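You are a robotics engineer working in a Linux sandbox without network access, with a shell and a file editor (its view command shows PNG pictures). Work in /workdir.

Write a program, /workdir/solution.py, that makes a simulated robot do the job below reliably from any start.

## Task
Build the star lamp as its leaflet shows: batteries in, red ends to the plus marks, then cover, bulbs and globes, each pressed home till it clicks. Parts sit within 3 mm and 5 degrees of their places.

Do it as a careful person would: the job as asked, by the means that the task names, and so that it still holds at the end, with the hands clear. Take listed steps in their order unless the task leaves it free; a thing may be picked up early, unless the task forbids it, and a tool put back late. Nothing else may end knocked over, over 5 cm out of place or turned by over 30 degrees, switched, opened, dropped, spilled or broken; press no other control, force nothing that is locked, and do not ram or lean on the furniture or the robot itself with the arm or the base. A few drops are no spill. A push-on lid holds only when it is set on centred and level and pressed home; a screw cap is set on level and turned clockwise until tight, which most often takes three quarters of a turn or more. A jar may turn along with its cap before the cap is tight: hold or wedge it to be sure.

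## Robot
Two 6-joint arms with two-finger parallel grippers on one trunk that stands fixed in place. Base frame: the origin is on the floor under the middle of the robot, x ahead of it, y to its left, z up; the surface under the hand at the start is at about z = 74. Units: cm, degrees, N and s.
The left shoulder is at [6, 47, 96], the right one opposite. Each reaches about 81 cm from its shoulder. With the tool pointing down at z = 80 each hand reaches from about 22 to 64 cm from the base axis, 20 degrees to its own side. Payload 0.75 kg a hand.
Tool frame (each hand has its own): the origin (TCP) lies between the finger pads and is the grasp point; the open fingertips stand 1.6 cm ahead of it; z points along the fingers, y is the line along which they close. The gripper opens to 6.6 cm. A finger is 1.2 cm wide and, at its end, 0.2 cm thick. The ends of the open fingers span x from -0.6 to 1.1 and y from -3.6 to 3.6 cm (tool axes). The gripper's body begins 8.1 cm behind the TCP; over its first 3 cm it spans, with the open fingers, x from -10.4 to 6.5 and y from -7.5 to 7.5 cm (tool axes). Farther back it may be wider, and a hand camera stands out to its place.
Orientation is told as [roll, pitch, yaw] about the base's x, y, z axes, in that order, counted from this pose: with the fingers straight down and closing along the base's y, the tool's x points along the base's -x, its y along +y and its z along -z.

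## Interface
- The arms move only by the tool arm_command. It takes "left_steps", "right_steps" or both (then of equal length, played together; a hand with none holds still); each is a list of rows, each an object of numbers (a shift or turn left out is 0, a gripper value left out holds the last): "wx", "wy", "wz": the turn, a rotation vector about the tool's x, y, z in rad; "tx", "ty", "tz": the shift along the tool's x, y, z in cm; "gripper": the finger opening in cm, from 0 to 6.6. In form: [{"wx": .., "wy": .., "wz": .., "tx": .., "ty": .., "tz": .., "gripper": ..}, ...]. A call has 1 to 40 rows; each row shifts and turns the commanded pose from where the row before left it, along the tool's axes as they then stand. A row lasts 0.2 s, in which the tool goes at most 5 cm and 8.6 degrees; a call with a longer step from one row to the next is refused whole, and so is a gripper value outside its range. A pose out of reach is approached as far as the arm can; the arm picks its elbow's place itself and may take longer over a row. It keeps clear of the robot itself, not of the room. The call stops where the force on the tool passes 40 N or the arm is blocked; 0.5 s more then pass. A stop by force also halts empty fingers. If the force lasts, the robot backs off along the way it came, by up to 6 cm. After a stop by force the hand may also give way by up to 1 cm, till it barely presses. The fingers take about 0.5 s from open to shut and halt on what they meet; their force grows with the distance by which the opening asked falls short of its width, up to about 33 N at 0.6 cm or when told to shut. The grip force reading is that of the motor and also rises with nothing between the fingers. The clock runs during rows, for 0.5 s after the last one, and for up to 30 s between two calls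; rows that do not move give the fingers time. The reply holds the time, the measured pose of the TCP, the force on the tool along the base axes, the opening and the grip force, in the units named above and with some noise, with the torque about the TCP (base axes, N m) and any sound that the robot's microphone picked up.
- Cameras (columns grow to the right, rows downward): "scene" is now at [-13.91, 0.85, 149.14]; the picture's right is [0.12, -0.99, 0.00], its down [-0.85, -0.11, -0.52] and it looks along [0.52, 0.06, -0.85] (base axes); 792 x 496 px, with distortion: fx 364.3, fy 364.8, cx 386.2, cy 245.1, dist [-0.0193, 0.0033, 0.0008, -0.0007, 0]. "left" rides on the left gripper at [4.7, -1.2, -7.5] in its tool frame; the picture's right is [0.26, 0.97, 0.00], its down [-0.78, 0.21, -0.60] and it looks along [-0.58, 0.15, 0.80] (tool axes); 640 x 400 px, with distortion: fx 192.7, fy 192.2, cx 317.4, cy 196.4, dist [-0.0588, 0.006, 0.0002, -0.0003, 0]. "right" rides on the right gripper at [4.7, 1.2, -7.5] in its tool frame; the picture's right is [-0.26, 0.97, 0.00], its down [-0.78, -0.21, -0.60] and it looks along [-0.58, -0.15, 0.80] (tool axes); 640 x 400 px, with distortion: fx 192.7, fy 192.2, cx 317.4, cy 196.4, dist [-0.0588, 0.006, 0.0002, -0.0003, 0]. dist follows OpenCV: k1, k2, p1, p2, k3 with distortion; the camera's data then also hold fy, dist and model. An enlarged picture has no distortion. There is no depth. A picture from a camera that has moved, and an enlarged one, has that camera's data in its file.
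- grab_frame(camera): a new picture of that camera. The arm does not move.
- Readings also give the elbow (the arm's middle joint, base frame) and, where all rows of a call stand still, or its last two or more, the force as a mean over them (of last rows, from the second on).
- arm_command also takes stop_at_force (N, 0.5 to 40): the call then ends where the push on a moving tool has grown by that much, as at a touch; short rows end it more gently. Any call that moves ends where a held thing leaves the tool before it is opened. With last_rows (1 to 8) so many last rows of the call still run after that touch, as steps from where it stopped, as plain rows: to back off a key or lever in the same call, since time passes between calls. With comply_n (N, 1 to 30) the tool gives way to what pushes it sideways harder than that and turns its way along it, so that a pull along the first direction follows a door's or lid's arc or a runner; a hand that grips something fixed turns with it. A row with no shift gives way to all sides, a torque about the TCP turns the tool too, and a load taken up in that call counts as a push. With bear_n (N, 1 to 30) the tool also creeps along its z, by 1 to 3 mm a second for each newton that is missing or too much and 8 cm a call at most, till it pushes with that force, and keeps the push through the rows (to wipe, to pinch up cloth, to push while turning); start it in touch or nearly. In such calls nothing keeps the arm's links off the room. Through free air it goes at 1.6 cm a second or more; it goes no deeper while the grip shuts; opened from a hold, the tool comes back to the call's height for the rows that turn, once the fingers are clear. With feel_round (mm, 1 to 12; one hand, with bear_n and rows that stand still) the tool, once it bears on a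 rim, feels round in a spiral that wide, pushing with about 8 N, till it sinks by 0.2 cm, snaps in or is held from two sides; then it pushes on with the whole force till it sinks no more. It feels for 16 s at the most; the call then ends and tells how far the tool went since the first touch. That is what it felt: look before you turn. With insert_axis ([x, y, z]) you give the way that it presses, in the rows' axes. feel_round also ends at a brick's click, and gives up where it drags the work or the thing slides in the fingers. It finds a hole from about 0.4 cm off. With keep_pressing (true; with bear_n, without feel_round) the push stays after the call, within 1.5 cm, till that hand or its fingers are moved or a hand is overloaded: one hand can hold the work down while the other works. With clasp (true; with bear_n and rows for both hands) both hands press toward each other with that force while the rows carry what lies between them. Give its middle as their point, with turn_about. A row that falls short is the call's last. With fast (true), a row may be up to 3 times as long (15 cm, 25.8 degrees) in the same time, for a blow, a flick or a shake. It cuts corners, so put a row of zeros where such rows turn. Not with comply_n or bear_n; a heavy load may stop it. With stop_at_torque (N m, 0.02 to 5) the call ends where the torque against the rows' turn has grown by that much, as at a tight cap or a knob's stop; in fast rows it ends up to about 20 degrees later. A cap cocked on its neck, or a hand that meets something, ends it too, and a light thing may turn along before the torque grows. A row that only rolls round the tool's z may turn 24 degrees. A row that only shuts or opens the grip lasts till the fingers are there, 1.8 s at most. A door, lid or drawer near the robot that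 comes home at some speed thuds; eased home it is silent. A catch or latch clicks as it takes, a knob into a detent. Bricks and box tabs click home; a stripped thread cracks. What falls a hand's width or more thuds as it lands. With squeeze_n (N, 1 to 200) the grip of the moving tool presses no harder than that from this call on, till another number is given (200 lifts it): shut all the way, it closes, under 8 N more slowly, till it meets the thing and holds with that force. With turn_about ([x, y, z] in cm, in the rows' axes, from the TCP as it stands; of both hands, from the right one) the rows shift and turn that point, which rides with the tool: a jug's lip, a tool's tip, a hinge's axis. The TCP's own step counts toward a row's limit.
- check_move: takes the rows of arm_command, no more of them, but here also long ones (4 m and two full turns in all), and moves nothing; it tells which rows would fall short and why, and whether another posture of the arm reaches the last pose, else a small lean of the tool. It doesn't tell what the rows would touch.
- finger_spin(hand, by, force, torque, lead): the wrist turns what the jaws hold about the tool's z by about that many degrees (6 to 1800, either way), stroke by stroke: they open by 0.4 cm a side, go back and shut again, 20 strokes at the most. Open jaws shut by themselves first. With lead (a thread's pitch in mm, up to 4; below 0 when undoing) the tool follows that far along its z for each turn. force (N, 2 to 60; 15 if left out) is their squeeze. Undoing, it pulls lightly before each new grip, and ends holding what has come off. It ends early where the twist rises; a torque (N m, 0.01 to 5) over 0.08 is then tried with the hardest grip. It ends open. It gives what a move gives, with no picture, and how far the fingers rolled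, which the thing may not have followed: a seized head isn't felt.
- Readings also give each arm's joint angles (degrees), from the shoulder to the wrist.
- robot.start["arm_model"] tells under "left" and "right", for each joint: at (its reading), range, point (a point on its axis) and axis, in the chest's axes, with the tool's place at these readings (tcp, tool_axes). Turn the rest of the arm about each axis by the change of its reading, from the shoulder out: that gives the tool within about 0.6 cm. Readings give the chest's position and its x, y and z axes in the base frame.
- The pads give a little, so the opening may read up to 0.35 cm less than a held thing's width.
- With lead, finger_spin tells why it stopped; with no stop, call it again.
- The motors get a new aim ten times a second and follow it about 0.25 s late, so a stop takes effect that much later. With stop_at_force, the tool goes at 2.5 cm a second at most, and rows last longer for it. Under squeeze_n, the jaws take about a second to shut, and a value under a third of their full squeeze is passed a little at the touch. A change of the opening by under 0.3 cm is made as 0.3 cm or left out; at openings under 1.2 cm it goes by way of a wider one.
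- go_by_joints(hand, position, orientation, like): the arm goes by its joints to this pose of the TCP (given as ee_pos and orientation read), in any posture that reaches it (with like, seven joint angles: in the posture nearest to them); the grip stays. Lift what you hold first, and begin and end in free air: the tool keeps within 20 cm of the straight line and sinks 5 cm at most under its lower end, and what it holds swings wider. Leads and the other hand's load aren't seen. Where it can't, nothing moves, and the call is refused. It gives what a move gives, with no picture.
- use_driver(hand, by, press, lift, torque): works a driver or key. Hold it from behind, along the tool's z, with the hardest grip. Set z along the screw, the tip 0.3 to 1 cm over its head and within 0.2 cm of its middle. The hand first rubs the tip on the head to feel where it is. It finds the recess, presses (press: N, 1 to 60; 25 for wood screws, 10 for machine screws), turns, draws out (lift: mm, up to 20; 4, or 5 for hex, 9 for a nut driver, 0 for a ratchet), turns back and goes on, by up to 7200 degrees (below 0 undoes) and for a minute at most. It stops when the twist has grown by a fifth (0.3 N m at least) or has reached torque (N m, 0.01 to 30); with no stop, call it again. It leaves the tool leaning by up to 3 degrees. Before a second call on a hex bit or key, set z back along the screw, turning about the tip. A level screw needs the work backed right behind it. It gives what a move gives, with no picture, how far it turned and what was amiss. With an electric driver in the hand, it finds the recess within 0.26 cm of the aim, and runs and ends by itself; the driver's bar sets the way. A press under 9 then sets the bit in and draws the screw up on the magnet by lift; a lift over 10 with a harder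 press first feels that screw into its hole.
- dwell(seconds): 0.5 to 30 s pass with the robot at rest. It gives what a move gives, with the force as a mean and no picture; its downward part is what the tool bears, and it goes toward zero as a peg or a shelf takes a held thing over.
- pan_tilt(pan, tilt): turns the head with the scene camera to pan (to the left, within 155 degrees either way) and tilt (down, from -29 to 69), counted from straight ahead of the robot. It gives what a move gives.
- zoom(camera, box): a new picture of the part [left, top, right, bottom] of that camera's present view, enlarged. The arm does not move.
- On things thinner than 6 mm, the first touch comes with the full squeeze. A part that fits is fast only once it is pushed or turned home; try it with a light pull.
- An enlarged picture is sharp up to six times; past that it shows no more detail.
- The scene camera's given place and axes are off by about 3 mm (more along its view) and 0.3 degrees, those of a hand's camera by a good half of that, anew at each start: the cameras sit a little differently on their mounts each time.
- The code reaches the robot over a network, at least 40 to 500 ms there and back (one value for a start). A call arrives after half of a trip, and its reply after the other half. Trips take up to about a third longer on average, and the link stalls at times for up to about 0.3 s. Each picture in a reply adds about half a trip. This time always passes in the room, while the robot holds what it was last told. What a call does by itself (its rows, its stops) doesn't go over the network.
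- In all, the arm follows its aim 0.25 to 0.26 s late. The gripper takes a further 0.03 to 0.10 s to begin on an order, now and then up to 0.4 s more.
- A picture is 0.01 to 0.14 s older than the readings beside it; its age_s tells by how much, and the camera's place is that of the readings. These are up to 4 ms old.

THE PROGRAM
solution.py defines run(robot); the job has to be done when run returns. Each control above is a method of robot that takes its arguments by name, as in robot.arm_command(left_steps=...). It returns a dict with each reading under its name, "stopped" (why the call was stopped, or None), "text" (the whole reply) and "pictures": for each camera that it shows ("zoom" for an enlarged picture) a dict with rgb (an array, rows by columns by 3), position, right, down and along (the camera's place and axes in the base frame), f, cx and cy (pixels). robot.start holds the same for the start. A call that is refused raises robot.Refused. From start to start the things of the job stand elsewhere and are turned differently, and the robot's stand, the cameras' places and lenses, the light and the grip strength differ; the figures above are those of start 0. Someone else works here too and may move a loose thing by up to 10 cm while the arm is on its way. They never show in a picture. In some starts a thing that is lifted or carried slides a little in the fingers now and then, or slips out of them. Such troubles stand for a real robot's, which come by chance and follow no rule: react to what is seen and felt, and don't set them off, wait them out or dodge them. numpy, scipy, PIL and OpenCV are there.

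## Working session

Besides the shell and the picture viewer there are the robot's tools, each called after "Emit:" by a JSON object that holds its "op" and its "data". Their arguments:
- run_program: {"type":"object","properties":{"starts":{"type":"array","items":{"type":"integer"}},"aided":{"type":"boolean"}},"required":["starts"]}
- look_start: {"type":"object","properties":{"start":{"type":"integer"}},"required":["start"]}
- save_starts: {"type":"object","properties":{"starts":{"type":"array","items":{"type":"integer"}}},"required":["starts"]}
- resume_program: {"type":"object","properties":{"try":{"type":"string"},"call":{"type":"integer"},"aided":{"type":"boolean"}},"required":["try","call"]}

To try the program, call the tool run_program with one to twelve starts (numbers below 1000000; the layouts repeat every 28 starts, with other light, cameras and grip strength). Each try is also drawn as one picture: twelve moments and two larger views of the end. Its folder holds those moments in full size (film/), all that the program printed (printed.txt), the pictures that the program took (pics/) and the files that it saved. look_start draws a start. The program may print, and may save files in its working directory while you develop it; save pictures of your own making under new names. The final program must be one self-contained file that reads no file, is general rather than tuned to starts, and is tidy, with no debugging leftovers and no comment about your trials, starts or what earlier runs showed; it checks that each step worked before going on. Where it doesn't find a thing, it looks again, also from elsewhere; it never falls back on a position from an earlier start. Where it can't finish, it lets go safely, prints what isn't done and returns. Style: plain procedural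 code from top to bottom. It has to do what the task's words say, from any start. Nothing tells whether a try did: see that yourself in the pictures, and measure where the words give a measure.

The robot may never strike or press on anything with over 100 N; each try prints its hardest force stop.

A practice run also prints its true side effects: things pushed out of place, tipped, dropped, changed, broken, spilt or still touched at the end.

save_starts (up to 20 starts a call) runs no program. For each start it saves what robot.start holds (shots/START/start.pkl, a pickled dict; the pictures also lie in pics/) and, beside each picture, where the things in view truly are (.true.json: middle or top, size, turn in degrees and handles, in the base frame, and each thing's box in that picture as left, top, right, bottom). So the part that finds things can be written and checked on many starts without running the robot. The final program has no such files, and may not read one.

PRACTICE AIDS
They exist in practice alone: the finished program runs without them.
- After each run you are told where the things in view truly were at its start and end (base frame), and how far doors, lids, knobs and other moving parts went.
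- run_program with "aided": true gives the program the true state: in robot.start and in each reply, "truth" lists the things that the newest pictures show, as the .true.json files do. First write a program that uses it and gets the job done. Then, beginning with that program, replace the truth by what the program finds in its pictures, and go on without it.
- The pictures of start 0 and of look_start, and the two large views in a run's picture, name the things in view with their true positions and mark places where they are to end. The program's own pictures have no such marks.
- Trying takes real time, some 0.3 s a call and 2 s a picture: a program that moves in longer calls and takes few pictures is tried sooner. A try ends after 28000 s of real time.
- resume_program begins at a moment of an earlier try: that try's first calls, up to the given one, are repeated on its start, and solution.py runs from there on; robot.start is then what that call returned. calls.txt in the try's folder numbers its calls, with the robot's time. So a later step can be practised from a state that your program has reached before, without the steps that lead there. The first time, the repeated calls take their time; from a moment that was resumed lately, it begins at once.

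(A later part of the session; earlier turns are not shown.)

```bash
cd /workdir; cat dev/src/70_plan.py dev/src/80_act.py dev/src/85_fit.py dev/src/90_main.py
```

```text
# ---------------------------------------------------------------- choosing how to take and to place

HOVER = 4.0
LENS = np.array([4.7, 0, -7.5])


def strain(arm, poses):
    """How awkward these tool poses are for the arm; infinite where it cannot take them."""
    q = joints_for(arm, poses)
    room = np.minimum(q - LOWEST, HIGHEST - q) / (np.array([10, 8, 16, 25, 22, 15]) * DEG)
    return np.where((room > 0).all(-1), 2 * (np.maximum(1 - room, 0) ** 2).sum(-1), np.inf)


def crowding(maps, poses, opening):
    """How badly the hand lacks room in these poses, which it reaches straight from above."""
    points = hand_points(opening)
    wanted = np.interp(points[:, 2], [-7, -1, 1.6], [1.3, 0.6, 0.4])
    lack = np.maximum(wanted - clearance(maps, apply(poses, points) + 0.3 * UP), 0).max(-1)
    return np.where(lack < 0.7, 20 * lack ** 2, np.inf)


def misgivings(poses):
    """Extra costs for tool poses like those at which something has failed."""
    return sum(2 * np.exp(-((poses - failed) ** 2 * [4, 4, 4, 0.2]).sum((-1, -2))) for failed in world.failures)


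def hand_costs(maps, poses, openings, arms):
    """The costs of tool poses (grips by spins) for each arm."""
    costs = np.full((len(arms),) + poses.shape[:2], np.inf)
    level = (poses[..., 2, 2] < -0.45) & (np.abs(poses[..., 2, 1]) < 0.3)
    for opening in set(openings):
        chosen = level & (np.array(openings) == opening)[:, None]
        reach = np.array([np.maximum(strain(arm, poses[chosen]), strain(arm, raised(poses[chosen], HOVER))) for arm in arms])
        some = np.isfinite(reach).any(0)
        reach[:, some] += crowding(maps, poses[chosen][some], opening)
        costs[:, chosen] = reach + 10 * poses[chosen][:, 2, 1] ** 2 + misgivings(poses[chosen])
    return costs


def tool_poses(kind, pose, grips):
    return pose @ kind.spins @ np.array([grip.pose for grip in grips])[:, None]


def resting_costs(maps, kind, pose):
    """The costs of taking a part from that pose or of leaving it there, by arm, grip and spin."""
    costs = hand_costs(maps, tool_poses(kind, pose, kind.grips), [grip.opening for grip in kind.grips], world.arms)
    return costs + np.array([grip.cost for grip in kind.grips])[:, None]


def seating_costs(maps, kind, seat, grips, arms):
    """The same for setting it into the star, of which the camera should see much, and from above."""
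    poses = tool_poses(kind, raised(world.star @ kind.seats[seat], 0.6 * (kind is BATTERY)), grips)
    costs = hand_costs(maps, poses, [grip.width + 0.4 for grip in grips], arms)
    steepness = -(poses[..., :3, :3] @ unit(UP - LENS))[..., 2]
    rays = unit(apply(inv(raised(poses, kind.entry + 1.5)), apply(world.star, np.vstack([CORNERS, SOCKETS]))) - LENS)
    aside, ahead = np.abs(rays[..., 1]), np.arctan2(-rays[..., 0], rays[..., 2])
    shown = ((aside < 0.8) & (ahead > -12 * DEG) & (ahead < (20 + 20 * aside) * DEG)).sum(-1)
    return (costs + 8 * np.maximum(0.8 - steepness, 0) + 0.2 * np.maximum(7 - shown, 0)
            + np.where([[grip.fits] for grip in grips], 0, np.inf))


def hardship(maps, kind, seat):
    """The cost of the easiest way into a seat."""
    return seating_costs(maps, kind, seat, kind.grips, world.arms).min()


def star_goal():
    """A place nearby, with a clear way to it, at which the star's empty seats are much easier to reach; or None."""
    def worst(star):
        world.star = star
        maps = terrain()
        return min(max(hardship(maps, kind, seat) for kind in KINDS for seat in empty_seats(kind)), 12)

    star, maps = world.star, terrain(star=False)
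    best, goal = worst(star) - 1, None
    if best < (10 if world.slides else 1.2):
        return None
    foot = apply(star, np.linspace(CORNERS, np.roll(CORNERS, 1, 0), 12).reshape(-1, 3)) - (STAR_HEIGHT - 0.1) * UP
    for shift in turn(2, np.array([0, 25, -25, 50, -50, 80, -80]) * DEG)[:, :3, 0] * -4.4:
        room = min(headroom(maps, foot + shift * share)[:, 3].min() for share in (0.3, 0.6, 1))
        on_board = np.abs(apply(inv(world.board) @ frame(shift) @ star, SOCKETS)[:, :2]) < BOARD[0, :2] - 0.5
        if room > 0 and on_board.all() and worst(frame(shift) @ star) < best:
            best, goal = worst(world.star) - 0.3, world.star
    world.star = star
    return goal


def stopovers(maps, kind):
    """Poses in which a part can rest on the table, with room round it."""
    spots = np.array([(x, y, world.board[2, 3] - BOARD_HEIGHT) for x in (30, 34, 38) for y in range(-36, 37, 4)])
    around = spots[:, None] + lathe([(0, 0.1), (2, 0.1), (3.6, 0.1)], 12)
    spots = spots[headroom(maps, around)[..., -1].min(1) > 0]
    spots = [min(spots, key=lambda spot: norm(spot[:2] - (34, y))) for y in (0, 16, -16, 30) if len(spots)]
    return [frame(spot - UP * apply(rest, kind.underside)[:, 2].min()) @ rest
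            for spot in spots for rest in (kind.rests[:1] if kind is GLOBE else kind.rests)]


def choose(kind):
    """The best next move with a loose part of that kind: into the star, or else to where it is easier to take."""
    maps = terrain()
    seating = np.array([seating_costs(maps, kind, seat, kind.grips, world.arms).min(-1) for seat in empty_seats(kind)])
    hardness = np.minimum(seating.min((1, 2)), 5)
    seating = (seating - 0.5 * hardness[:, None, None]).min(0)
    moves, parts = [], resting_parts(kind) or loose_parts(kind)
    takes = [resting_costs(terrain([part]), kind, part.pose) for part in parts]

    def offer(after, stopover):
        for part, costs in zip(parts, takes):
            totals = costs + after[..., None]
            arm, grip, spin = np.unravel_index(np.argmin(totals), totals.shape)
            moves.append(Record(cost=totals.min(), part=part, arm=world.arms[arm], grip=kind.grips[grip],
                                hold=kind.spins[spin] @ kind.grips[grip].pose, stopover=stopover))

    offer(seating, None)
    if min(move.cost for move in moves) > 4:
        for pose in stopovers(maps, kind):
            costs = resting_costs(maps, kind, pose).min(-1)
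            offer(costs + (costs + seating).min() + 2, pose)
    return min(moves, key=lambda move: move.cost)


# ---------------------------------------------------------------- taking and placing

TIP = np.array([0.365, 0, 1.6])


def reach_over(arm, pose, grip=None):
    goal = joints_for(arm, pose)
    if np.isnan(goal).any():
        raise Setback("the place is out of reach")
    travel(arm, goal, grip, 0.7 if arm.held else 1.0)


def grasp(arm, pose, grip):
    """Comes down on a thing from the hover above it and shuts the fingers on it."""
    set_fingers(arm, grip.opening)
    line_up(arm, raised(pose, 1.5), TIP, 0.25 * (grip.opening - grip.width))
    descend(arm, pose, TIP, 0.7)
    set_fingers(arm, 0)
    if not grip.width - 0.5 < arm.width < grip.width + 0.25:
        raise Setback("the fingers did not get hold")


def see_held(arm, part, play=0.15):
    """Measures how the part sits in the fingers. Returns how far it has swivelled there.

    A picture tells little about depth, so that is mostly kept unless the part has shifted by more than the play.
    """
    kind, before = part.kind, part.in_hand
    size = np.ptp(np.vstack(kind.solids), axis=0).max()
    picture = hide_fingers(look(arm, apply(tool(arm), before[:3, 3]), 3.5 + 1.6 * size))
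    camera, down = eye_in_hand(picture), -tool(arm)[2, :3] * (1, 0, 1)
    starts = [frame(down * way) @ before for way in (0, 0.5, 1.0, -0.5)]
    starts += [frame(TIP) @ turn(1, way * kind.sway) @ frame(-TIP) @ before for way in (3, -3, 6, -6)]
    tries = [fit_part(picture, kind, pose, variances(0.2, 0.06, 0.2, 0.02, kind.sway, 0.02), 0.03 * picture.f, camera)
             for pose in starts]
    seen = max(tries, key=lambda result: result.count * result.share * (1.25 if result is tries[0] else 1))
    if seen.share < 0.45:
        raise Setback(f"the {kind.name} is not in the fingers as it should be")
    change, sight = difference(seen.pose, before), unit(seen.pose[:3, 3] - camera[:3, 3])
    deeper = change[:3] @ sight
    slid = norm(change[:3] - deeper * sight) > play or abs(deeper) > 0.5
    part.in_hand = seen.pose if slid else frame(-0.7 * deeper * sight) @ seen.pose
    return abs(change[4])


def seize(arm, part, grip, hold):
    """Looks at a part from the hover above it and grasps it."""
    kind = part.kind
    use(arm)
    reach_over(arm, raised(part.pose @ hold, HOVER), OPEN)
    world.attempt = part.pose @ hold
    picture = hide_fingers(look(arm, part.pose[:3, 3], 8 + 4 * kind.blur))
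    spread = variances(0.7, 0.7, 0.2, 0.7 * kind.sway, 0.7 * kind.sway, 0.15 * (kind is not GLOBE) + 0.001)
    tries = [fit_part(picture, kind, frame(shift) @ part.pose, spread, 0.05 * picture.f)
             for shift in [(0, 0, 0), *SPOKES[::2] * 0.6]]
    seen = max(tries, key=lambda result: result.count)
    if seen.share < 0.6:
        raise Setback(f"the {kind.name} is not where it was")
    grasp(arm, seen.pose @ hold, grip)
    part.width, part.seat, part.in_hand = grip.width, None, inv(tool(arm)) @ seen.pose
    part.in_hand[1, 3] = inv(hold)[1, 3]


def take(plan):
    arm, part = plan.arm, plan.part
    seize(arm, part, plan.grip, plan.hold)
    arm.held, world.parts = part, [other for other in world.parts if other is not part]
    move(arm, raised(tool(arm), HOVER), 5)
    see_held(arm, part, 0.35)


def let_go(arm):
    """Opens the fingers as far as there is room, and lifts the hand away."""
    maps, openings = terrain(), np.minimum(arm.width + np.array([0.7, 1.1, 1.7]), OPEN)
    set_fingers(arm, min(openings, key=lambda opening: crowding(maps, tool(arm), opening) - 0.1 * opening))
    arm.held = None
    move(arm, raised(tool(arm), HOVER), 5)


def lay_down(arm, poses):
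    """Leaves the held part in the easiest of these poses."""
    part = arm.held
    maps, poses = terrain(), np.reshape(poses, (-1, 1, 4, 4)) @ part.kind.spins
    for lift in (0, 0.6, 1.2):
        costs = hand_costs(maps, raised(poses, lift) @ inv(part.in_hand), [part.width + 0.6] * len(poses), [arm])[0]
        if np.isfinite(costs).any():
            break
    else:
        raise Setback(f"there is no place to lay the {part.kind.name} down")
    part.pose = poses[np.unravel_index(np.argmin(costs), costs.shape)]
    goal = part.pose @ inv(part.in_hand)
    use(arm)
    reach_over(arm, raised(goal, HOVER))
    move(arm, raised(goal, lift + 1), 4)
    descend(arm, raised(goal, -0.1), TIP)
    part.pose[:2, 3] = (tool(arm) @ part.in_hand)[:2, 3]
    let_go(arm)
    world.parts.append(part)


def star_near(arm, at):
    """The star's pose as this arm has to aim at it, from a wide picture and a closer one about that point."""
    found = None
    for span in (60, 24):
        picture = hide_fingers(look(arm, at, span))
        if arm.held:
            held = inv(eye_in_hand(picture)) @ arm.held.in_hand
            picture.hidden += [apply(held, solid) for solid in arm.held.kind.solids]
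        seen = see_star(picture)
        found = found if seen is None else eye(picture) @ seen
    if found is None:
        raise Setback("the star is not where it was")
    return found


def slide_star(goal):
    """Slides the star over the board by a bare socket or by the cover's knob."""
    if world.filled["cover"] and world.filled["bulb"]:
        handles, grips = COVER.seats, COVER.grips
    else:
        handles, grips = [frame(socket) for socket in SOCKETS], knob_grips(0.15)
    maps, costs = terrain(), []
    for handle in handles:
        poses = tool_poses(COVER, handle, grips)
        costs.append(hand_costs(maps, world.star @ poses, [grip.opening for grip in grips], world.arms)
                     + [strain(arm, goal @ poses) for arm in world.arms] + [[grip.cost] for grip in grips])
    if not np.isfinite(np.min(costs)):
        raise Setback("no hand reaches the star")
    handle, side, grip, spin = np.unravel_index(np.argmin(costs), np.shape(costs))
    arm, hold = world.arms[side], handles[handle] @ COVER.spins[spin] @ grips[grip].pose
    use(arm)
    reach_over(arm, raised(world.star @ hold, HOVER), OPEN)
    grasp(arm, star_near(arm, world.star[:3, 3]) @ hold, grips[grip])
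    move(arm, goal @ inv(world.star) @ tool(arm), 4, free=False)
    world.star, world.slides = goal, world.slides + 1
    let_go(arm)
    find_star()



# ---------------------------------------------------------------- setting parts in

def bring(arm):
    """Carries the held part over the best seat. Returns the seat and the part's pose there, in the star's frame."""
    part, kind, maps = arm.held, arm.held.kind, terrain()
    grips, seats = [Record(pose=inv(part.in_hand), width=part.width, fits=True)], empty_seats(kind)
    costs = np.array([seating_costs(maps, kind, seat, grips, [arm])[0, 0] - 0.5 * min(hardship(maps, kind, seat), 5)
                      for seat in seats])
    if not np.isfinite(costs.min()):
        raise Setback(f"the {kind.name} cannot be set in as it is held")
    row, spin = np.unravel_index(np.argmin(costs), costs.shape)
    home = kind.seats[seats[row]] @ kind.spins[spin]
    world.attempt = world.star @ home @ inv(part.in_hand)
    use(arm)
    reach_over(arm, raised(world.attempt, kind.entry + 1.5))
    return seats[row], home


def press(arm, point, forces):
    """Presses down harder and harder until something clicks or gives way, then eases off."""
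    posture, start, fitted = arm.q, tool(arm), len(fitted_parts())
    for force in forces:
        lean_on(arm, posture, point, force)
        if len(fitted_parts()) != fitted or offset(arm, start, point)[2] < -0.5:
            break
    lean_on(arm, posture, point, 3)


def insert(arm, home, shift, depth):
    """One try at lowering the held part into its place; if it gets down to that height, it is pressed and let go."""
    part, kind = arm.held, arm.held.kind
    see_held(arm, part)
    place = frame(shift) @ star_near(arm, (world.star @ home)[:3, 3]) @ home
    goal = place @ inv(part.in_hand)
    lead = apply(inv(goal), place[:3, 3] + kind.lead * UP)
    if kind.entry > kind.mouth:
        line_up(arm, raised(goal, kind.entry + 0.1), lead, 0.2)
    line_up(arm, raised(goal, kind.mouth + 0.25), lead, 0.12)
    doubt_star(0.2, 1.0 * DEG)
    left = descend(arm, goal, lead)
    if arm.held and left > depth:
        move(arm, raised(tool(arm), kind.entry + 1.3 - left), 3, free=False)
        return
    if arm.held:
        press(arm, lead, (9, 13, 17))
    let_go(arm)


def press_home(kind, seat):
    """Presses a part that rests in its seat home with the fingertips."""
    world.presses += 1
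    top = frame((*kind.seats[seat][:2, 3], apply(kind.seats[seat], np.vstack(kind.solids))[:, 2].max()))
    poses = tool_poses(BULB, top, POKES)
    costs = hand_costs(terrain(resting_parts(kind)), world.star @ poses, [poke.opening for poke in POKES], world.arms)
    costs += [[poke.cost] for poke in POKES]
    if not np.isfinite(costs.min()):
        raise Setback(f"no hand can press the {kind.name}")
    side, poke, spin = np.unravel_index(np.argmin(costs), costs.shape)
    arm, world.attempt = world.arms[side], world.star @ poses[poke, spin]
    use(arm)
    reach_over(arm, raised(world.attempt, HOVER), POKES[poke].opening)
    goal = star_near(arm, (world.star @ top)[:3, 3]) @ poses[poke, spin]
    line_up(arm, raised(goal, 0.6), TIP, 0.12)
    doubt_star(0.2, 1.0 * DEG)
    if descend(arm, raised(goal, -0.5), TIP) > 0.1 and seat in empty_seats(kind):
        press(arm, TIP, (12, 17, 22, 27))
    move(arm, raised(tool(arm), HOVER), 5)
    if seat in empty_seats(kind):
        raise Setback(f"the {kind.name} does not click home")


def set_in(arm):
    """Sets the held part into the star, with the aim shifted a little where it does not go in, and presses it home."""
    kind = arm.held.kind
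    seat, home = bring(arm)
    for attempt, shift in enumerate(np.vstack([np.zeros((2, 3)), 0.16 * SPOKES[[0, 5, 8, 2]]])):
        insert(arm, home, shift, 0.4 + 0.02 * attempt)
        if not arm.held:
            break
    else:
        raise Setback(f"the {kind.name} does not go in")
    world.presses = 0
    if seat in empty_seats(kind):
        press_home(kind, seat)


# ---------------------------------------------------------------- the job

PATIENCE = 10       # setbacks in a row


def get_clear():
    """Notes what the hands still hold, opens the others and lifts them off the work."""
    for arm in world.arms:
        if not arm.parked:
            lean_on(arm, arm.q, TIP, 0)
        if arm.held:
            set_fingers(arm, 0)
            if arm.width < 0.6 * arm.held.width:
                arm.held = None
        if clearance(terrain(), apply(tool(arm), hand_points(arm.width))).min() < 1.6:
            if not arm.held:
                set_fingers(arm, min(arm.width + 0.6, OPEN))
            if np.isfinite(strain(arm, raised(tool(arm), HOVER))):
                move(arm, raised(tool(arm), HOVER), 4, free=False)


def take_stock():
    """Gets the arms and the knowledge of the table ready for the next step."""
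    get_clear()
    if not all(arm.calibrated for arm in world.arms):
        find_star()
        for arm in world.arms:
            if not arm.calibrated:
                calibrate(arm)
        find_star()
        read_marks()
    survey()


def advance(kind, setbacks):
    """Takes the next step with a part of that kind."""
    resting = resting_parts(kind)
    goal = None if resting else star_goal()
    holder = next((arm for arm in world.arms if arm.held), None)
    if holder and holder.held.kind is kind and not resting and goal is None and setbacks == 1:
        set_in(holder)
    elif holder:
        lay_down(holder, stopovers(terrain(), holder.held.kind))
    elif resting and world.presses < 2:
        press_home(kind, resting[0].seat)
    elif goal is not None:
        slide_star(goal)
    elif not loose_parts(kind):
        search(kind)
    else:
        plan = choose(kind)
        if not np.isfinite(plan.cost):
            raise Setback(f"no hand can take a {kind.name}")
        take(plan)
        if plan.stopover is None:
            set_in(plan.arm)
        else:
            lay_down(plan.arm, plan.stopover)


def finish():
    """Lays down what is still held, clears the hands away and tells what is left to do."""
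    try:
        get_clear()
        for arm in world.arms:
            if arm.held:
                lay_down(arm, stopovers(terrain(), arm.held.kind))
            park(arm)
    except (Setback, world.robot.Refused) as reason:
        print(f"The hands could not be cleared away: {reason}.")
    left = [f"{len(empty_seats(kind))} x {kind.name}" for kind in KINDS if empty_seats(kind)]
    print("Not done: " + ", ".join(left) + "." if left else "The lamp is built: every part has clicked home.")


def run(robot):
    wake(robot)
    setbacks, ready = 0, False
    while setbacks < PATIENCE and next_kind():
        fitted = len(fitted_parts())
        try:
            if not ready:
                take_stock()
            ready, world.attempt = True, None
            if next_kind():
                advance(next_kind(), setbacks)
        except (Setback, robot.Refused) as reason:
            print(f"Setback: {reason}.")
            setbacks, ready = setbacks + 1, False
            if world.attempt is not None:
                world.failures.append(world.attempt)
        if len(fitted_parts()) > fitted:
            setbacks = 0
    finish()
```

```bash
cd /workdir; cat dev/hooks.py dev/build.sh dev/lg.sh dev/off.py dev/sub.py dev/t_held.py dev/t_plan.py dev/t_survey.py dev/mont.py; ls runs | tail -20
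```

```text
import pickle,time,copy
np.set_printoptions(precision=2,suppress=True,linewidth=170)
LOG=open('log.txt','w');PICS=[]
def note(*a):
    __import__('builtins').print('%5.0f'%getattr(world,'t',0),*a,file=LOG,flush=True)
_take=take_readings
def take_readings(reply):
    world.t=reply['time_s'];world.reply=reply
    for a in world.arms: a.moment=reply[a.side+'_moment'];a.force=reply[a.side+'_force']
    odd=[l for l in reply['text'].split('\n') if l and not l.startswith(('left_','right_','chest','head pan','time','left joints','right joints','stops so far'))]
    if odd and world.t>0: note('!!',odd)
    return _take(reply)
_look=look
def look(arm=None,at=None,span=None):
    z=world.robot.zoom
    def zz(**k): world.pic=z(**k);return world.pic
    real=world.robot;world.robot=Record(zoom=zz)
    try: p=_look(arm,at,span)
    finally: world.robot=real
    rgb=world.pic['pictures']['zoom']['rgb'];p.n=len(PICS);PICS.append(0)
    cv2.imwrite('p%03d.png'%p.n,rgb[...,::-1])
    pickle.dump(dict({k:v for k,v in vars(p).items() if k not in('image','arm')},side=arm and arm.side,errors=world.errors.copy(),eye=eye(p),star=world.star,board=world.board,truth=world.pic.get('truth'),t=world.t,filled=world.filled,call=real.n),open('p%03d.pkl'%p.n,'wb'))
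    return p
_fit=fit
def fit(views,edges,place,spread,reach,start=None):
    r=_fit(views,edges,place,spread,reach,start);world.last=r;return r
_see_star=see_star
def see_star(picture,needed=0.5):
    t=time.process_time();r=_see_star(picture,needed);l=world.last
    note('star p%d'%picture.n,'ok' if r is not None else 'FAIL','%d %.2f'%(l.count,l.share),l.x[:3],l.x[3:]/DEG,'->',untwist(world.star)/[1,1,1,DEG,DEG,DEG],'cpu %.1f'%(time.process_time()-t))
    return r
def ori(az,tilt,roll): return turn(2,az*DEG)@turn(1,(180-tilt)*DEG)@turn(2,roll*DEG)

class Counting:
    def __init__(s,r): s.r=r;s.start=r.start;s.n=0;s.Refused=r.Refused
    def __getattr__(s,k):
        f=getattr(s.r,k)
        def g(**a): s.n+=1;return f(**a)
        return g
class Pk(pickle.Pickler):
    def persistent_id(s,o):
        for k in KINDS:
            if o is k: return k.name
        if o is world.robot: return 'robot'
class Up(pickle.Unpickler):
    def persistent_load(s,i): return world.robot if i=='robot' else [k for k in KINDS if k.name==i][0]
def checkpoint(name,extra=None):
    note('CHECKPOINT',name,'call',world.robot.n)
    Pk(open('cp%d.pkl'%world.robot.n,'wb')).dump(({k:v for k,v in vars(world).items() if k not in('pic','last','reply')},extra))
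def restore(robot,d,n):
    world.robot=Counting(robot);world.robot.n=n;w,extra=Up(open('/workdir/runs/%s/cp%d.pkl'%(d,n),'rb')).load();vars(world).update(w);return extra
_wake=wake
def wake(robot): _wake(Counting(robot))
def D(x): return np.round(x/np.array([1,1,1,DEG,DEG,DEG]),2)
def overlay(p,kind,T,name):
    im=cv2.imread('p%03d.png'%p.n);e=kind.edges(p,T);uv=pixels(p,apply(T,e[0]))
    for u in uv: cv2.circle(im,tuple(np.round(u*8).astype(int).tolist()),9,(255,0,0),-1,cv2.LINE_AA,3)
    cv2.imwrite('o%03d.png'%p.n,im)
_fit_part=fit_part
def fit_part(picture,kind,pose,spread,reach,camera=None):
    r=_fit_part(picture,kind,pose,spread,reach,camera)
    if picture.arm and r.count>getattr(picture,'best',-1):
        picture.best=r.count;overlay(picture,kind,inv(eye(picture) if camera is None else camera)@r.pose,'')
        note(' fit p%d'%picture.n,kind.name,r.count,'%.2f'%r.share,D(r.x))
    return r
_grasp=grasp
def grasp(arm,pose,grip):
    try: _grasp(arm,pose,grip)
    finally: note(' grasp',arm.side,'off',D(difference(tool(arm),pose)),'width',arm.width,'of',grip.width,'ff',world.reply[arm.side+'_finger_force'])
_choose=choose
def choose(kind):
    m=_choose(kind);P=m.part.pose@m.hold
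    note('PLAN',kind.name,m.part.pose[:3,3],m.arm.side,'stop' if m.stopover is not None else '','call',world.robot.n,'cost %.1f pitch %d tilt %d open %.1f'%(m.cost,round(np.degrees(np.arctan2(m.grip.pose[2,0],-m.grip.pose[2,2]))),round(np.degrees(np.arccos(-P[2,2]))),m.grip.opening));return m
_send=send
def send(arm,aims,grip=None):
    _send(arm,aims,grip)
    Pk(open('cp%d.pkl'%world.robot.n,'wb')).dump(({k:v for k,v in vars(world).items() if k not in('pic','last','reply')},None))

def torques(a):
    J=slope(lambda q:difference(forward(a,q),forward(a,a.q)),a.q);return -J.T@np.r_[a.force,100*np.array(a.moment)]
_lean=lean_on
def lean_on(arm,posture,point,force):
    _lean(arm,posture,point,force);st(arm,'lean %d'%force)
_line_up=line_up
def line_up(arm,pose,point,within):
    n=world.robot.n;_line_up(arm,pose,point,within);st(arm,'lined%d'%(world.robot.n-n))
_descend=descend
def descend(arm,pose,point,step=0.45):
    n=world.robot.n;r=_descend(arm,pose,point,step);st(arm,'down%d'%(world.robot.n-n));return r
_insert=insert
def insert(arm,home,shift,depth):
    world.home=home;world.P=arm.held;k=arm.held.kind;n=world.robot.n;f=len(fitted_parts())
    try: _insert(arm,home,shift,depth);note('INSERT',k.name,'OK' if len(fitted_parts())>f else 'MISS' if arm.held else 'RESTS',home[:2,3].round(1),shift[:2],'call',n,arm.side,'tilt %d'%np.degrees(np.arccos(-tool(arm)[2,2])))
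    finally: world.home=world.H=None
_press_home=press_home
def press_home(kind,seat):
    n=world.robot.n;world.home=frame((*kind.seats[seat][:2,3],apply(kind.seats[seat],np.vstack(kind.solids))[:,2].max()));world.P=Record(in_hand=frame(TIP))
    try: _press_home(kind,seat)
    finally: world.home=world.H=None;note('POKE',kind.name,seat,seat in world.filled[kind.name],'call',n,world.worker.side,'tilt %d'%np.degrees(np.arccos(-tool(world.worker)[2,2])))
_see_held=see_held
def see_held(arm):
    _see_held(arm);p=arm.held;note(' held p%d'%(len(PICS)-1),p.in_hand[:3,3],D(difference(p.in_hand,p.gripped)),arm.width)
RESID=False
_print=print
def print(*a): note('PRINT',*a,'call',world.robot.n);_print(*a)
_gather=gather
def gather(p):
    _gather(p);note('parts',[(q.kind.name[:2],q.pose[:2,3].round(1).tolist()) for q in world.parts],'unseen',[unseen(k) for k in KINDS])
_slide=slide_star
def slide_star(g):
    note('SLIDE',world.star[:2,3],g[:2,3]);_slide(g)
_lay=lay_down
def lay_down(a,p):
    q=a.held;_lay(a,p);note('LAID',q.kind.name,q.pose[:3,3])
def st(arm,t):
    if getattr(world,'H',None) is not None: note('   ',t,D(difference(tool(arm)@world.P.in_hand,world.H))[:6 if hasattr(world.P,'kind') else 3],arm.force,arm.width)
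_star_near=star_near
def star_near(arm,at):
    S=_star_near(arm,at)
    if getattr(world,'home',None) is not None: world.H=S@world.home
    return S
#!/bin/bash
cd /workdir; cat dev/src/*.py dev/hooks.py $1 > solution.py; python -m pyflakes solution.py 2>/dev/null | grep -v redefinition; python -c "import ast;ast.parse(open('/workdir/solution.py').read())"
#!/bin/bash
# lg.sh run start from to
awk -v a=${3:-0} -v b=${4:-99999} '$1>=a && $1<=b' /workdir/runs/$(printf %03d $1)_start$2/log.txt | grep -v '^ *[0-9]* star p[0-9]* ok' | sed -E 's/ +/ /g; s/\[ /[/g; s/ \]/]/g; s/!! None .*\[.heard: ([a-z, ]*).\]/HEARD \1/; s/!! stopped.*/STOP/; s/\b0\.([0-9])/.\1/g' | cut -c1-${5:-150}
import glob,pickle,sys,time,os
sys.path.insert(0,'/workdir/dev')
for f in sorted(glob.glob('/workdir/dev/src/*.py')): exec(compile(open(f).read(),f,'exec'))
np.set_printoptions(precision=2,suppress=True,linewidth=170)
from mont import mont
world.filled={"battery": [], "cover": [], "bulb": [], "globe": []};world.parts=[];world.failures=[];world.slides=0
if 'fitted_parts' not in globals(): fitted_parts=lambda:[]
world.arms=[Record(side=s,slot=slice(12*i,12*i+12),mirror=np.array([g,1,1,g,1,g]),shoulder=np.array([6,47*g,96.]),bias=np.zeros(6),held=None,parked=True) for i,(s,g) in enumerate((('left',1),('right',-1)))]
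def rdir(run,s=None): return glob.glob('/workdir/runs/%03d_start%s'%(run,'*' if s is None else s))[0]
def load(d,n,state=True):
    r=pickle.load(open(d+'/p%03d.pkl'%n,'rb'));rgb=cv2.imread(d+'/p%03d.png'%n)[...,::-1]
    p=Record(**r);p.arm={None:None,'left':world.arms[0],'right':world.arms[1]}[r['side']];p.rgb=rgb;p.hidden=[]
    p.image=cv2.GaussianBlur(rgb.astype(np.float32),(0,0),.8)
    if state:
        world.errors=r['errors'].copy();world.star=r['star'];world.board=r['board']
        if 'filled' in r: world.filled=r['filled']
    return p
def dots(p,T,e,im=None,col=(0,255,0),check=True):
    im=np.ascontiguousarray(p.rgb[...,::-1]).copy() if im is None else im
    uv=pixels(p,apply(T,e[0]));ok=in_view(p,uv)
    for s in p.hidden: ok&=~covered(p,uv,s,2+p.f/150)
    if not ok.any(): return im
    d,f=find_edges(p,uv[ok],e[1][ok],e[2][ok],3)
    for u,g in zip(uv[ok],f&(np.abs(d)<1.5)): cv2.circle(im,tuple(np.round(u*8).astype(int).tolist()),10,col if g or not check else (0,0,255),-1,cv2.LINE_AA,3)
    return im
class Up(pickle.Unpickler):
    def persistent_load(s,i): return None if i=='robot' else [k for k in KINDS if k.name==i][0]
def cp(d,n): return Up(open(d+'/cp%d.pkl'%n,'rb')).load()[0]
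def cps(d): return sorted(int(f.split('cp')[-1][:-4]) for f in glob.glob(d+'/cp*.pkl'))
def sub(f,a,b,n=1):
    import glob
    f=f if '/' in f else glob.glob('/workdir/dev/src/%s*'%f)[0]
    s=open(f).read();assert s.count(a)>=1,(f,a);assert n==0 or s.count(a)==n,(f,a,s.count(a));open(f,'w').write(s.replace(a,b))
exec(open('/workdir/dev/off.py').read())
import re
def cases(run):
  out=[]
  for d in sorted(glob.glob('runs/%03d_start*'%run)):
    have=set(cps(d));held=[]
    for l in open(d+'/log.txt'):
        if ' PLAN ' in l: held=[]
        m=re.search(r'held p(\d+)',l)
        if m: held.append(int(m[1]))
        m=re.search(r'INSERT (\w+) (\w+).*call (\d+) (\w+)',l)
        if not m: continue
        n=int(m[3])+4;S=[]
        while n in have:
            w=cp(d,n);a=[x for x in w['arms'] if x.side==m[4]][0];world.errors=w['errors']
            if w.get('H') is None or a.width>w['P'].width+.2: break
            S.append((tool(a),a.force[2],bool(a.held)));P=w['P'];H=w['H'];n+=1
        low=[s for s in S[2:] if s[1]>=5 and s[2]]
        T=(low[min(1,len(low)-1)] if low else min(S,key=lambda s:s[0][2,3]))[0]
        out.append(Record(d=d,kind=P.kind,res=m[2],side=m[4],pics=(held[0],held[-1]),T=T,H=H,old=P.in_hand,gripped=P.gripped,snap=S[-1][0]))
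  return out
def pic(c,i):
    p=load(c.d,c.pics[i]);return hide_fingers(p),forward(p.arm,p.q+joint_errors(p.arm))
def cov(v,along,across,kind):
    C=variances([across]*3,0.02,kind.sway,0.02);C[:3,:3]+=(along**2-across**2)*np.outer(v,v);return C
def new(c):
    k=c.kind;p,T=pic(c,0);C=cov(T[2,:3],0.02,0.2,k)
    a=fit_part(p,k,c.gripped,C,0.03*p.f,eye_in_hand(p))
    p,T=pic(c,1);los=unit(a.pose[:3,3]-eye_in_hand(p)[:3,3])
    b=fit_part(p,k,a.pose,cov(los,0.02,0.1,k),0.02*p.f,eye_in_hand(p))
    p,T=pic(c,0);a2=fit_part(p,k,c.gripped,cov(los,0.02,0.2,k),0.03*p.f,eye_in_hand(p))
    p,T=pic(c,1);b2=fit_part(p,k,a2.pose,cov(los,0.02,0.1,k),0.02*p.f,eye_in_hand(p))
    return a,b,b2
if __name__=='__main__':
  C=cases(int(sys.argv[1]))
  for k in KINDS:
    R={n:[] for n in('old','grip','plane','los')};M=[]
    for c in C:
        if c.kind is not k: continue
        a,b,b2=new(c)
        for n,h in zip(R,(c.old,c.gripped,b.pose,b2.pose)):
            lead=(c.T@h)[:3,3]+k.lead*(c.T@h)[:3,2]-(c.H[:3,3]+k.lead*UP)
            fw=unit(c.T[:2,2]) if 0 else unit(np.cross(c.T[:3,1],UP)[:2]);e=[lead[:2]@fw,lead[:2]@c.T[:2,1],lead[2]]
            if c.res=='OK': R[n].append(e)
            elif k is BULB and n in('old','plane'): M.append((c.d[-2:],c.res[0],n,np.round(e,2).tolist()))
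        if c.res=='OK': R.setdefault('moved',[]) if 0 else None
        c.x=b.x
    print(k.name,len(R['old']),'shift between pictures 90%%: %.2f max %.2f'%tuple(np.percentile([norm(c.x[:3]) for c in C if c.kind is k],[90,100])))
    for n in R: print('  ',n,'mean',np.mean(R[n],0),'sd',np.std(R[n],0))
    for a,b in zip(M[::2],M[1::2]): print('     ',*a,b[3])
exec(open('/workdir/dev/off.py').read())
L=pickle.load(open('dev/layouts.pkl','rb'));K={k.name:k for k in KINDS};world.errors=np.zeros(36)
def desc(m):
    P=m.part.pose@m.hold;return '%s%s%.1f'%(m.arm.side[0].upper(),'*' if m.stopover is not None else '',m.cost)+(' %s'%m.part.pose[:2,3].round() if m.cost>6 else '')
for s in [int(a) for a in sys.argv[1:]] or sorted(L):
    world.board,world.star,ps=L[s];world.parts=[Record(kind=K[n],pose=p,seat=None) for n,p in ps];world.slides=0;world.filled={k:[] for k in K}
    t0=time.time();print(s,world.star[:2,3].round(),end=' ')
    for kind in KINDS:
        print('|',kind.name[:2],end=' ');n=0
        while empty_seats(kind) and n<14:
            n+=1;g=star_goal()
            if g is not None: print('SLIDE',(g-world.star)[:2,3].round(1),end=' ');world.star=g;world.slides+=1;continue
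            m=choose(kind);print(desc(m),end=', ')
            if not np.isfinite(m.cost): break
            if m.stopover is not None: m.part.pose=m.stopover;continue
            maps=terrain();seats=empty_seats(kind)
            c=[seating_costs(maps,kind,i,[m.grip],[m.arm]).min()-.5*min(5,hardship(maps,kind,i)) for i in seats]
            world.filled[kind.name].append(seats[np.argmin(c)]);world.parts=[p for p in world.parts if p is not m.part]
    print('%.0fs'%(time.time()-t0))
exec(open('/workdir/dev/off.py').read())
sys.path.insert(0,'/workdir');from tr import things
E={k.name:[] for k in KINDS};S={}
for d in sorted(glob.glob('runs/022_start*')+glob.glob('runs/021_start*')):
    s=int(d[14:]);o=2 if d[5:8]=='021' and s==19 else 0
    if d[5:8]=='021' and s==15: continue
    P=[load(d,i+o) for i in range(3,7)];t0=time.time()
    world.doubt=variances([1]*24,[.4]*3,[.2*DEG]*3,0,0,.25,.001,.001,0);world.parts=[]
    world.board=frame((60,0,world.star[2,3]-2.7))
    find_board(P);gather(P)
    T=things(s);off=world.board[:3,3]-[[t['centre'][0]+.1,t['centre'][1],74.9] for t in T if 'marq' in t['name']][0]
    bad=[]
    for p in world.parts:
        c=apply(p.pose,dict(globe=(0,0,-.25),cover=(0,0,.4)).get(p.kind.name,(0,0,0)))-off
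        t=min([t for t in T if t['name'].endswith(p.kind.name)],key=lambda t:norm(c-t['centre']));e=c-t['centre']
        ax=p.pose[:3,0 if p.kind is COVER else 2];a=(np.degrees(np.arctan2(ax[1],ax[0]))-t['yaw']+45)%90-45
        E[p.kind.name].append(np.r_[e,a*(p.kind is not GLOBE),p.score])
        if norm(e)>.6 or p.score<.7 or (p.kind is GLOBE and p.pose[2,2]<.9): bad.append((p.kind.name,t['centre'],e.round(2).tolist(),round(a),round(p.score,2)))
    print(s,len(world.parts),'%.1fs'%(time.time()-t0),off,bad)
    S[s]=(world.board,world.star,[(p.kind.name,p.pose) for p in world.parts])
for k,v in E.items(): print(k,np.mean(v,0),np.std(v,0))
pickle.dump(S,open('dev/layouts.pkl','wb'))
import cv2,numpy as np,sys,glob,os
def mont(files,out='/workdir/pics/m.png',cols=2,w=792):
    ims=[]
    for f in files:
        im=cv2.imread(f) if isinstance(f,str) else f
        im=cv2.resize(im,(w,int(w*.63)),interpolation=cv2.INTER_AREA if im.shape[1]>w else cv2.INTER_CUBIC)
        if isinstance(f,str): cv2.putText(im,os.path.basename(f)[:-4],(4,16),0,.5,(0,255,255),1)
        ims.append(im)
    while len(ims)%cols: ims.append(ims[0]*0)
    cv2.imwrite(out,np.vstack([np.hstack(ims[i:i+cols]) for i in range(0,len(ims),cols)]))
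if __name__=='__main__':
    a=sys.argv[1:];cols=2
    if a[0].isdigit(): cols=int(a[0]);a=a[1:]
    mont([f for f in a if not os.path.basename(f).startswith('000_')],cols=cols,w=1584//cols)
027_start19
027_start2
027_start3
027_start5
028_start17
029_start17
030_start17
030_start19
030_start2
030_start5
031_start17
031_start5
032_start30
032_start31
032_start32
032_start33
032_start35
032_start44
032_start45
032_start47
```

View /workdir/start0/pics/000_scene.png

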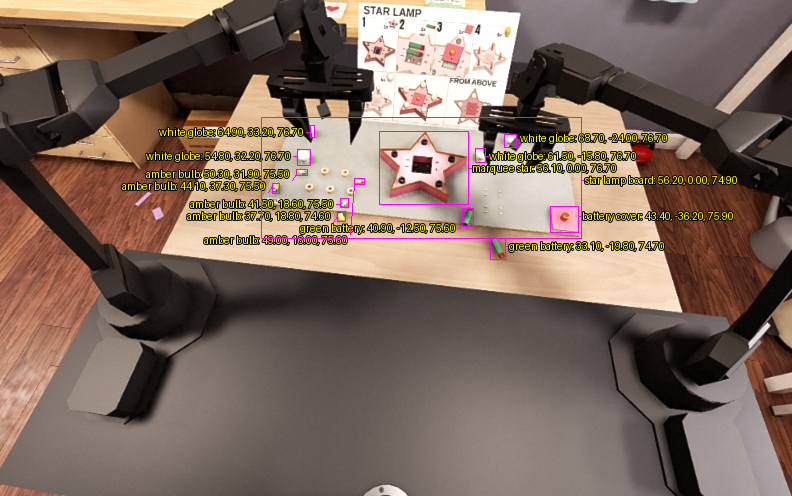

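```bash
cd /workdir; dev/lg.sh 32 32 0 2000 170 | grep -E "PLAN|INSERT|POKE|PRINT|parts|SLIDE|LAID|HEARD|STOP|grasp" | head -70; python dev/mont.py 2 runs/032_start32/p070.png runs/032_start32/p072.png runs/032_start32/p082.png runs/032_start32/p069.png
```

```text
 98 parts [('ba', [26.5, -.1]), ('ba', [30.0, -20.5]), ('co', [48.7, -30.6]), ('bu', [43.7, 24.7]), ('bu', [43.7, 30.5]), ('bu', [47.9, 36.3]), ('bu', [42.3, 27.5]), ('bu
 98 SLIDE [54.86 .02] [50.46 .02]
 130 grasp left off [0. .04 -.07 -.08 .09 .11] width 1.71 of 1.8 ff 33.3
 142 PLAN battery [30.02 -20.5 74.42] right call 57 cost 1.8 pitch -69 tilt 21 open 3.0
 162 grasp right off [.02 -.19 .01 -.25 .02 -.03] width 1.31 of 1.43 ff 32.5
 199 INSERT battery RESTS [-1.3 0.] [0. 0.] call 70 right tilt 23
 235 POKE battery 1 True call 89 left tilt 17
 235 PLAN battery [26.48 -.1 74.42] left stop call 104 cost 3.7 pitch -69 tilt 21 open 3.0
 262 grasp left off [.02 -.03 .03 .32 .04 -.05] width 1.3 of 1.43 ff 32.9
 281 LAID battery [30.22 27.73 74.41]
 281 PLAN battery [30.22 27.73 74.41] left call 125 cost .9 pitch 111 tilt 21 open 3.0
 306 grasp left off [-.23 -.1 .12 .4 .22 -.53] width 1.3 of 1.43 ff 32.8
 306 PRINT Setback: the left arm was stopped: stopped in row 1 (left hand): the force on the tool passed its limit at 40 N (the readings are from after the stop); the com
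 318 parts [('ba', [29.9, 27.6]), ('co', [48.9, -30.7]), ('bu', [44.0, 24.7]), ('bu', [44.3, 30.8]), ('bu', [48.7, 36.2]), ('bu', [43.1, 27.5]), ('bu', [51.3, 28.7]), ('g
 318 PLAN battery [29.91 27.62 74.42] left call 148 cost 2.1 pitch -111 tilt 21 open 3.0
 348 grasp left off [-.32 -.3 .2 .05 .26 -.64] width 1.3 of 1.43 ff 33.0
 348 PRINT Setback: the left arm was stopped: stopped in row 1 (left hand): the force on the tool passed its limit at 42 N (the readings are from after the stop); the com
 358 parts [('ba', [29.5, 27.6]), ('co', [48.9, -30.7]), ('bu', [44.0, 24.7]), ('bu', [44.3, 30.8]), ('bu', [48.7, 36.2]), ('bu', [43.1, 27.5]), ('bu', [51.3, 28.7]), ('g
 358 PLAN battery [29.5 27.64 74.42] left call 171 cost 2.6 pitch 104 tilt 14 open 3.0
 385 grasp left off [-.17 .04 .05 .42 .2 -.24] width 1.31 of 1.43 ff 32.5
 417 INSERT battery MISS [1.3 0.] [0. 0.] call 185 left tilt 16
 441 INSERT battery MISS [1.3 0.] [0. 0.] call 197 left tilt 17
 465 INSERT battery MISS [1.3 0.] [.16 0.] call 213 left tilt 15
 485 INSERT battery MISS [1.3 0.] [-.16 0.] call 229 left tilt 13
 522 INSERT battery RESTS [1.3 0.] [.05 -.15] call 243 left tilt 15
 549 POKE battery 0 False call 267 left tilt 22
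 549 PRINT Setback: the battery does not click home. call 281
 556 parts [('ba', [51.4, 1.0]), ('co', [48.9, -30.8]), ('bu', [44.2, 24.6]), ('bu', [44.5, 30.7]), ('bu', [48.9, 36.1]), ('bu', [43.3, 27.4]), ('bu', [51.5, 28.5]), ('gl
 556 SLIDE [50.94 1.16] [50.17 5.49]
 584 grasp left off [.03 .02 .09 0. .02 -.01] width 1.71 of 1.8 ff 32.9
 595 PLAN battery [51.41 1. 78.19] left call 306 cost 3.7 pitch -104 tilt 14 open 3.0
 603 PRINT Setback: the battery is not where it was. call 308
 611 parts [('ba', [49.9, 3.5]), ('co', [48.9, -30.8]), ('bu', [44.1, 24.5]), ('bu', [44.4, 30.7]), ('bu', [43.2, 27.4]), ('bu', [48.8, 36.1]), ('bu', [51.5, 28.5]), ('gl
 611 SLIDE [49.33 3.87] [48.57 -.46]
 637 grasp left off [-.03 .11 -.12 .18 .47 .13] width 1.7 of 1.8 ff 32.6
 649 PLAN battery [49.87 3.48 78.2] left stop call 333 cost 4.0 pitch -104 tilt 14 open 3.0
 657 PRINT Setback: the battery is not where it was. call 335
 665 parts [('ba', [49.5, .0]), ('co', [48.9, -30.8]), ('bu', [44.1, 24.5]), ('bu', [44.4, 30.7]), ('bu', [48.8, 36.0]), ('bu', [43.2, 27.4]), ('bu', [51.5, 28.5]), ('gl'
 665 SLIDE [48.89 .33] [48.13 -4.]
 692 grasp left off [.01 .05 .04 .04 -.06 -.07] width 1.71 of 1.8 ff 33.2
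 704 PLAN battery [49.49 .01 78.2] left stop call 360 cost 4.4 pitch -111 tilt 21 open 3.0
 713 PRINT Setback: the battery is not where it was. call 362
 721 parts [('ba', [49.3, -3.7]), ('co', [48.9, -30.8]), ('bu', [44.1, 24.5]), ('bu', [44.4, 30.7]), ('bu', [48.8, 36.0]), ('bu', [43.2, 27.4]), ('bu', [51.5, 28.5]), ('g
 721 SLIDE [48.63 -3.4] [47.87 .93]
 749 grasp right off [.06 .02 -.14 .05 -.04 .16] width 1.71 of 1.8 ff 33.1
 761 PLAN battery [49.31 -3.68 78.21] left call 388 cost 3.3 pitch -111 tilt 21 open 3.0
 769 PRINT Setback: the battery is not where it was. call 390
 778 parts [('ba', [49.1, -.0]), ('co', [49.0, -30.8]), ('bu', [48.9, 36.1]), ('bu', [44.2, 24.6]), ('bu', [44.4, 30.7]), ('bu', [43.2, 27.4]), ('bu', [51.5, 28.6]), ('gl
 778 SLIDE [48.46 .32] [47.7 4.66]
 806 grasp left off [.02 -.04 -.17 .2 -.05 -.1] width 1.71 of 1.8 ff 33.0
 818 PLAN battery [49.12 -0. 78.21] left call 416 cost 3.3 pitch 125 tilt 36 open 3.0
 827 PRINT Setback: the battery is not where it was. call 418
 837 parts [('ba', [47.6, 2.6]), ('co', [49.0, -30.8]), ('bu', [44.2, 24.6]), ('bu', [44.4, 30.7]), ('bu', [48.8, 36.1]), ('bu', [43.2, 27.4]), ('bu', [51.5, 28.6]), ('gl
 837 PLAN battery [47.61 2.64 78.21] left call 427 cost inf pitch 55 tilt 145 open 2.2
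 837 PRINT Setback: no hand can take a battery. call 427
 837 parts [('ba', [47.6, 2.6]), ('co', [49.0, -30.8]), ('bu', [48.8, 36.1]), ('bu', [44.1, 24.6]), ('bu', [44.4, 30.7]), ('bu', [43.2, 27.4]), ('bu', [51.5, 28.6]), ('gl
 837 PLAN battery [47.61 2.64 78.21] left call 434 cost inf pitch 55 tilt 145 open 2.2
 837 PRINT Setback: no hand can take a battery. call 434
 837 PRINT Not done: 1 x battery, 1 x cover, 5 x bulb, 5 x globe. call 434
```

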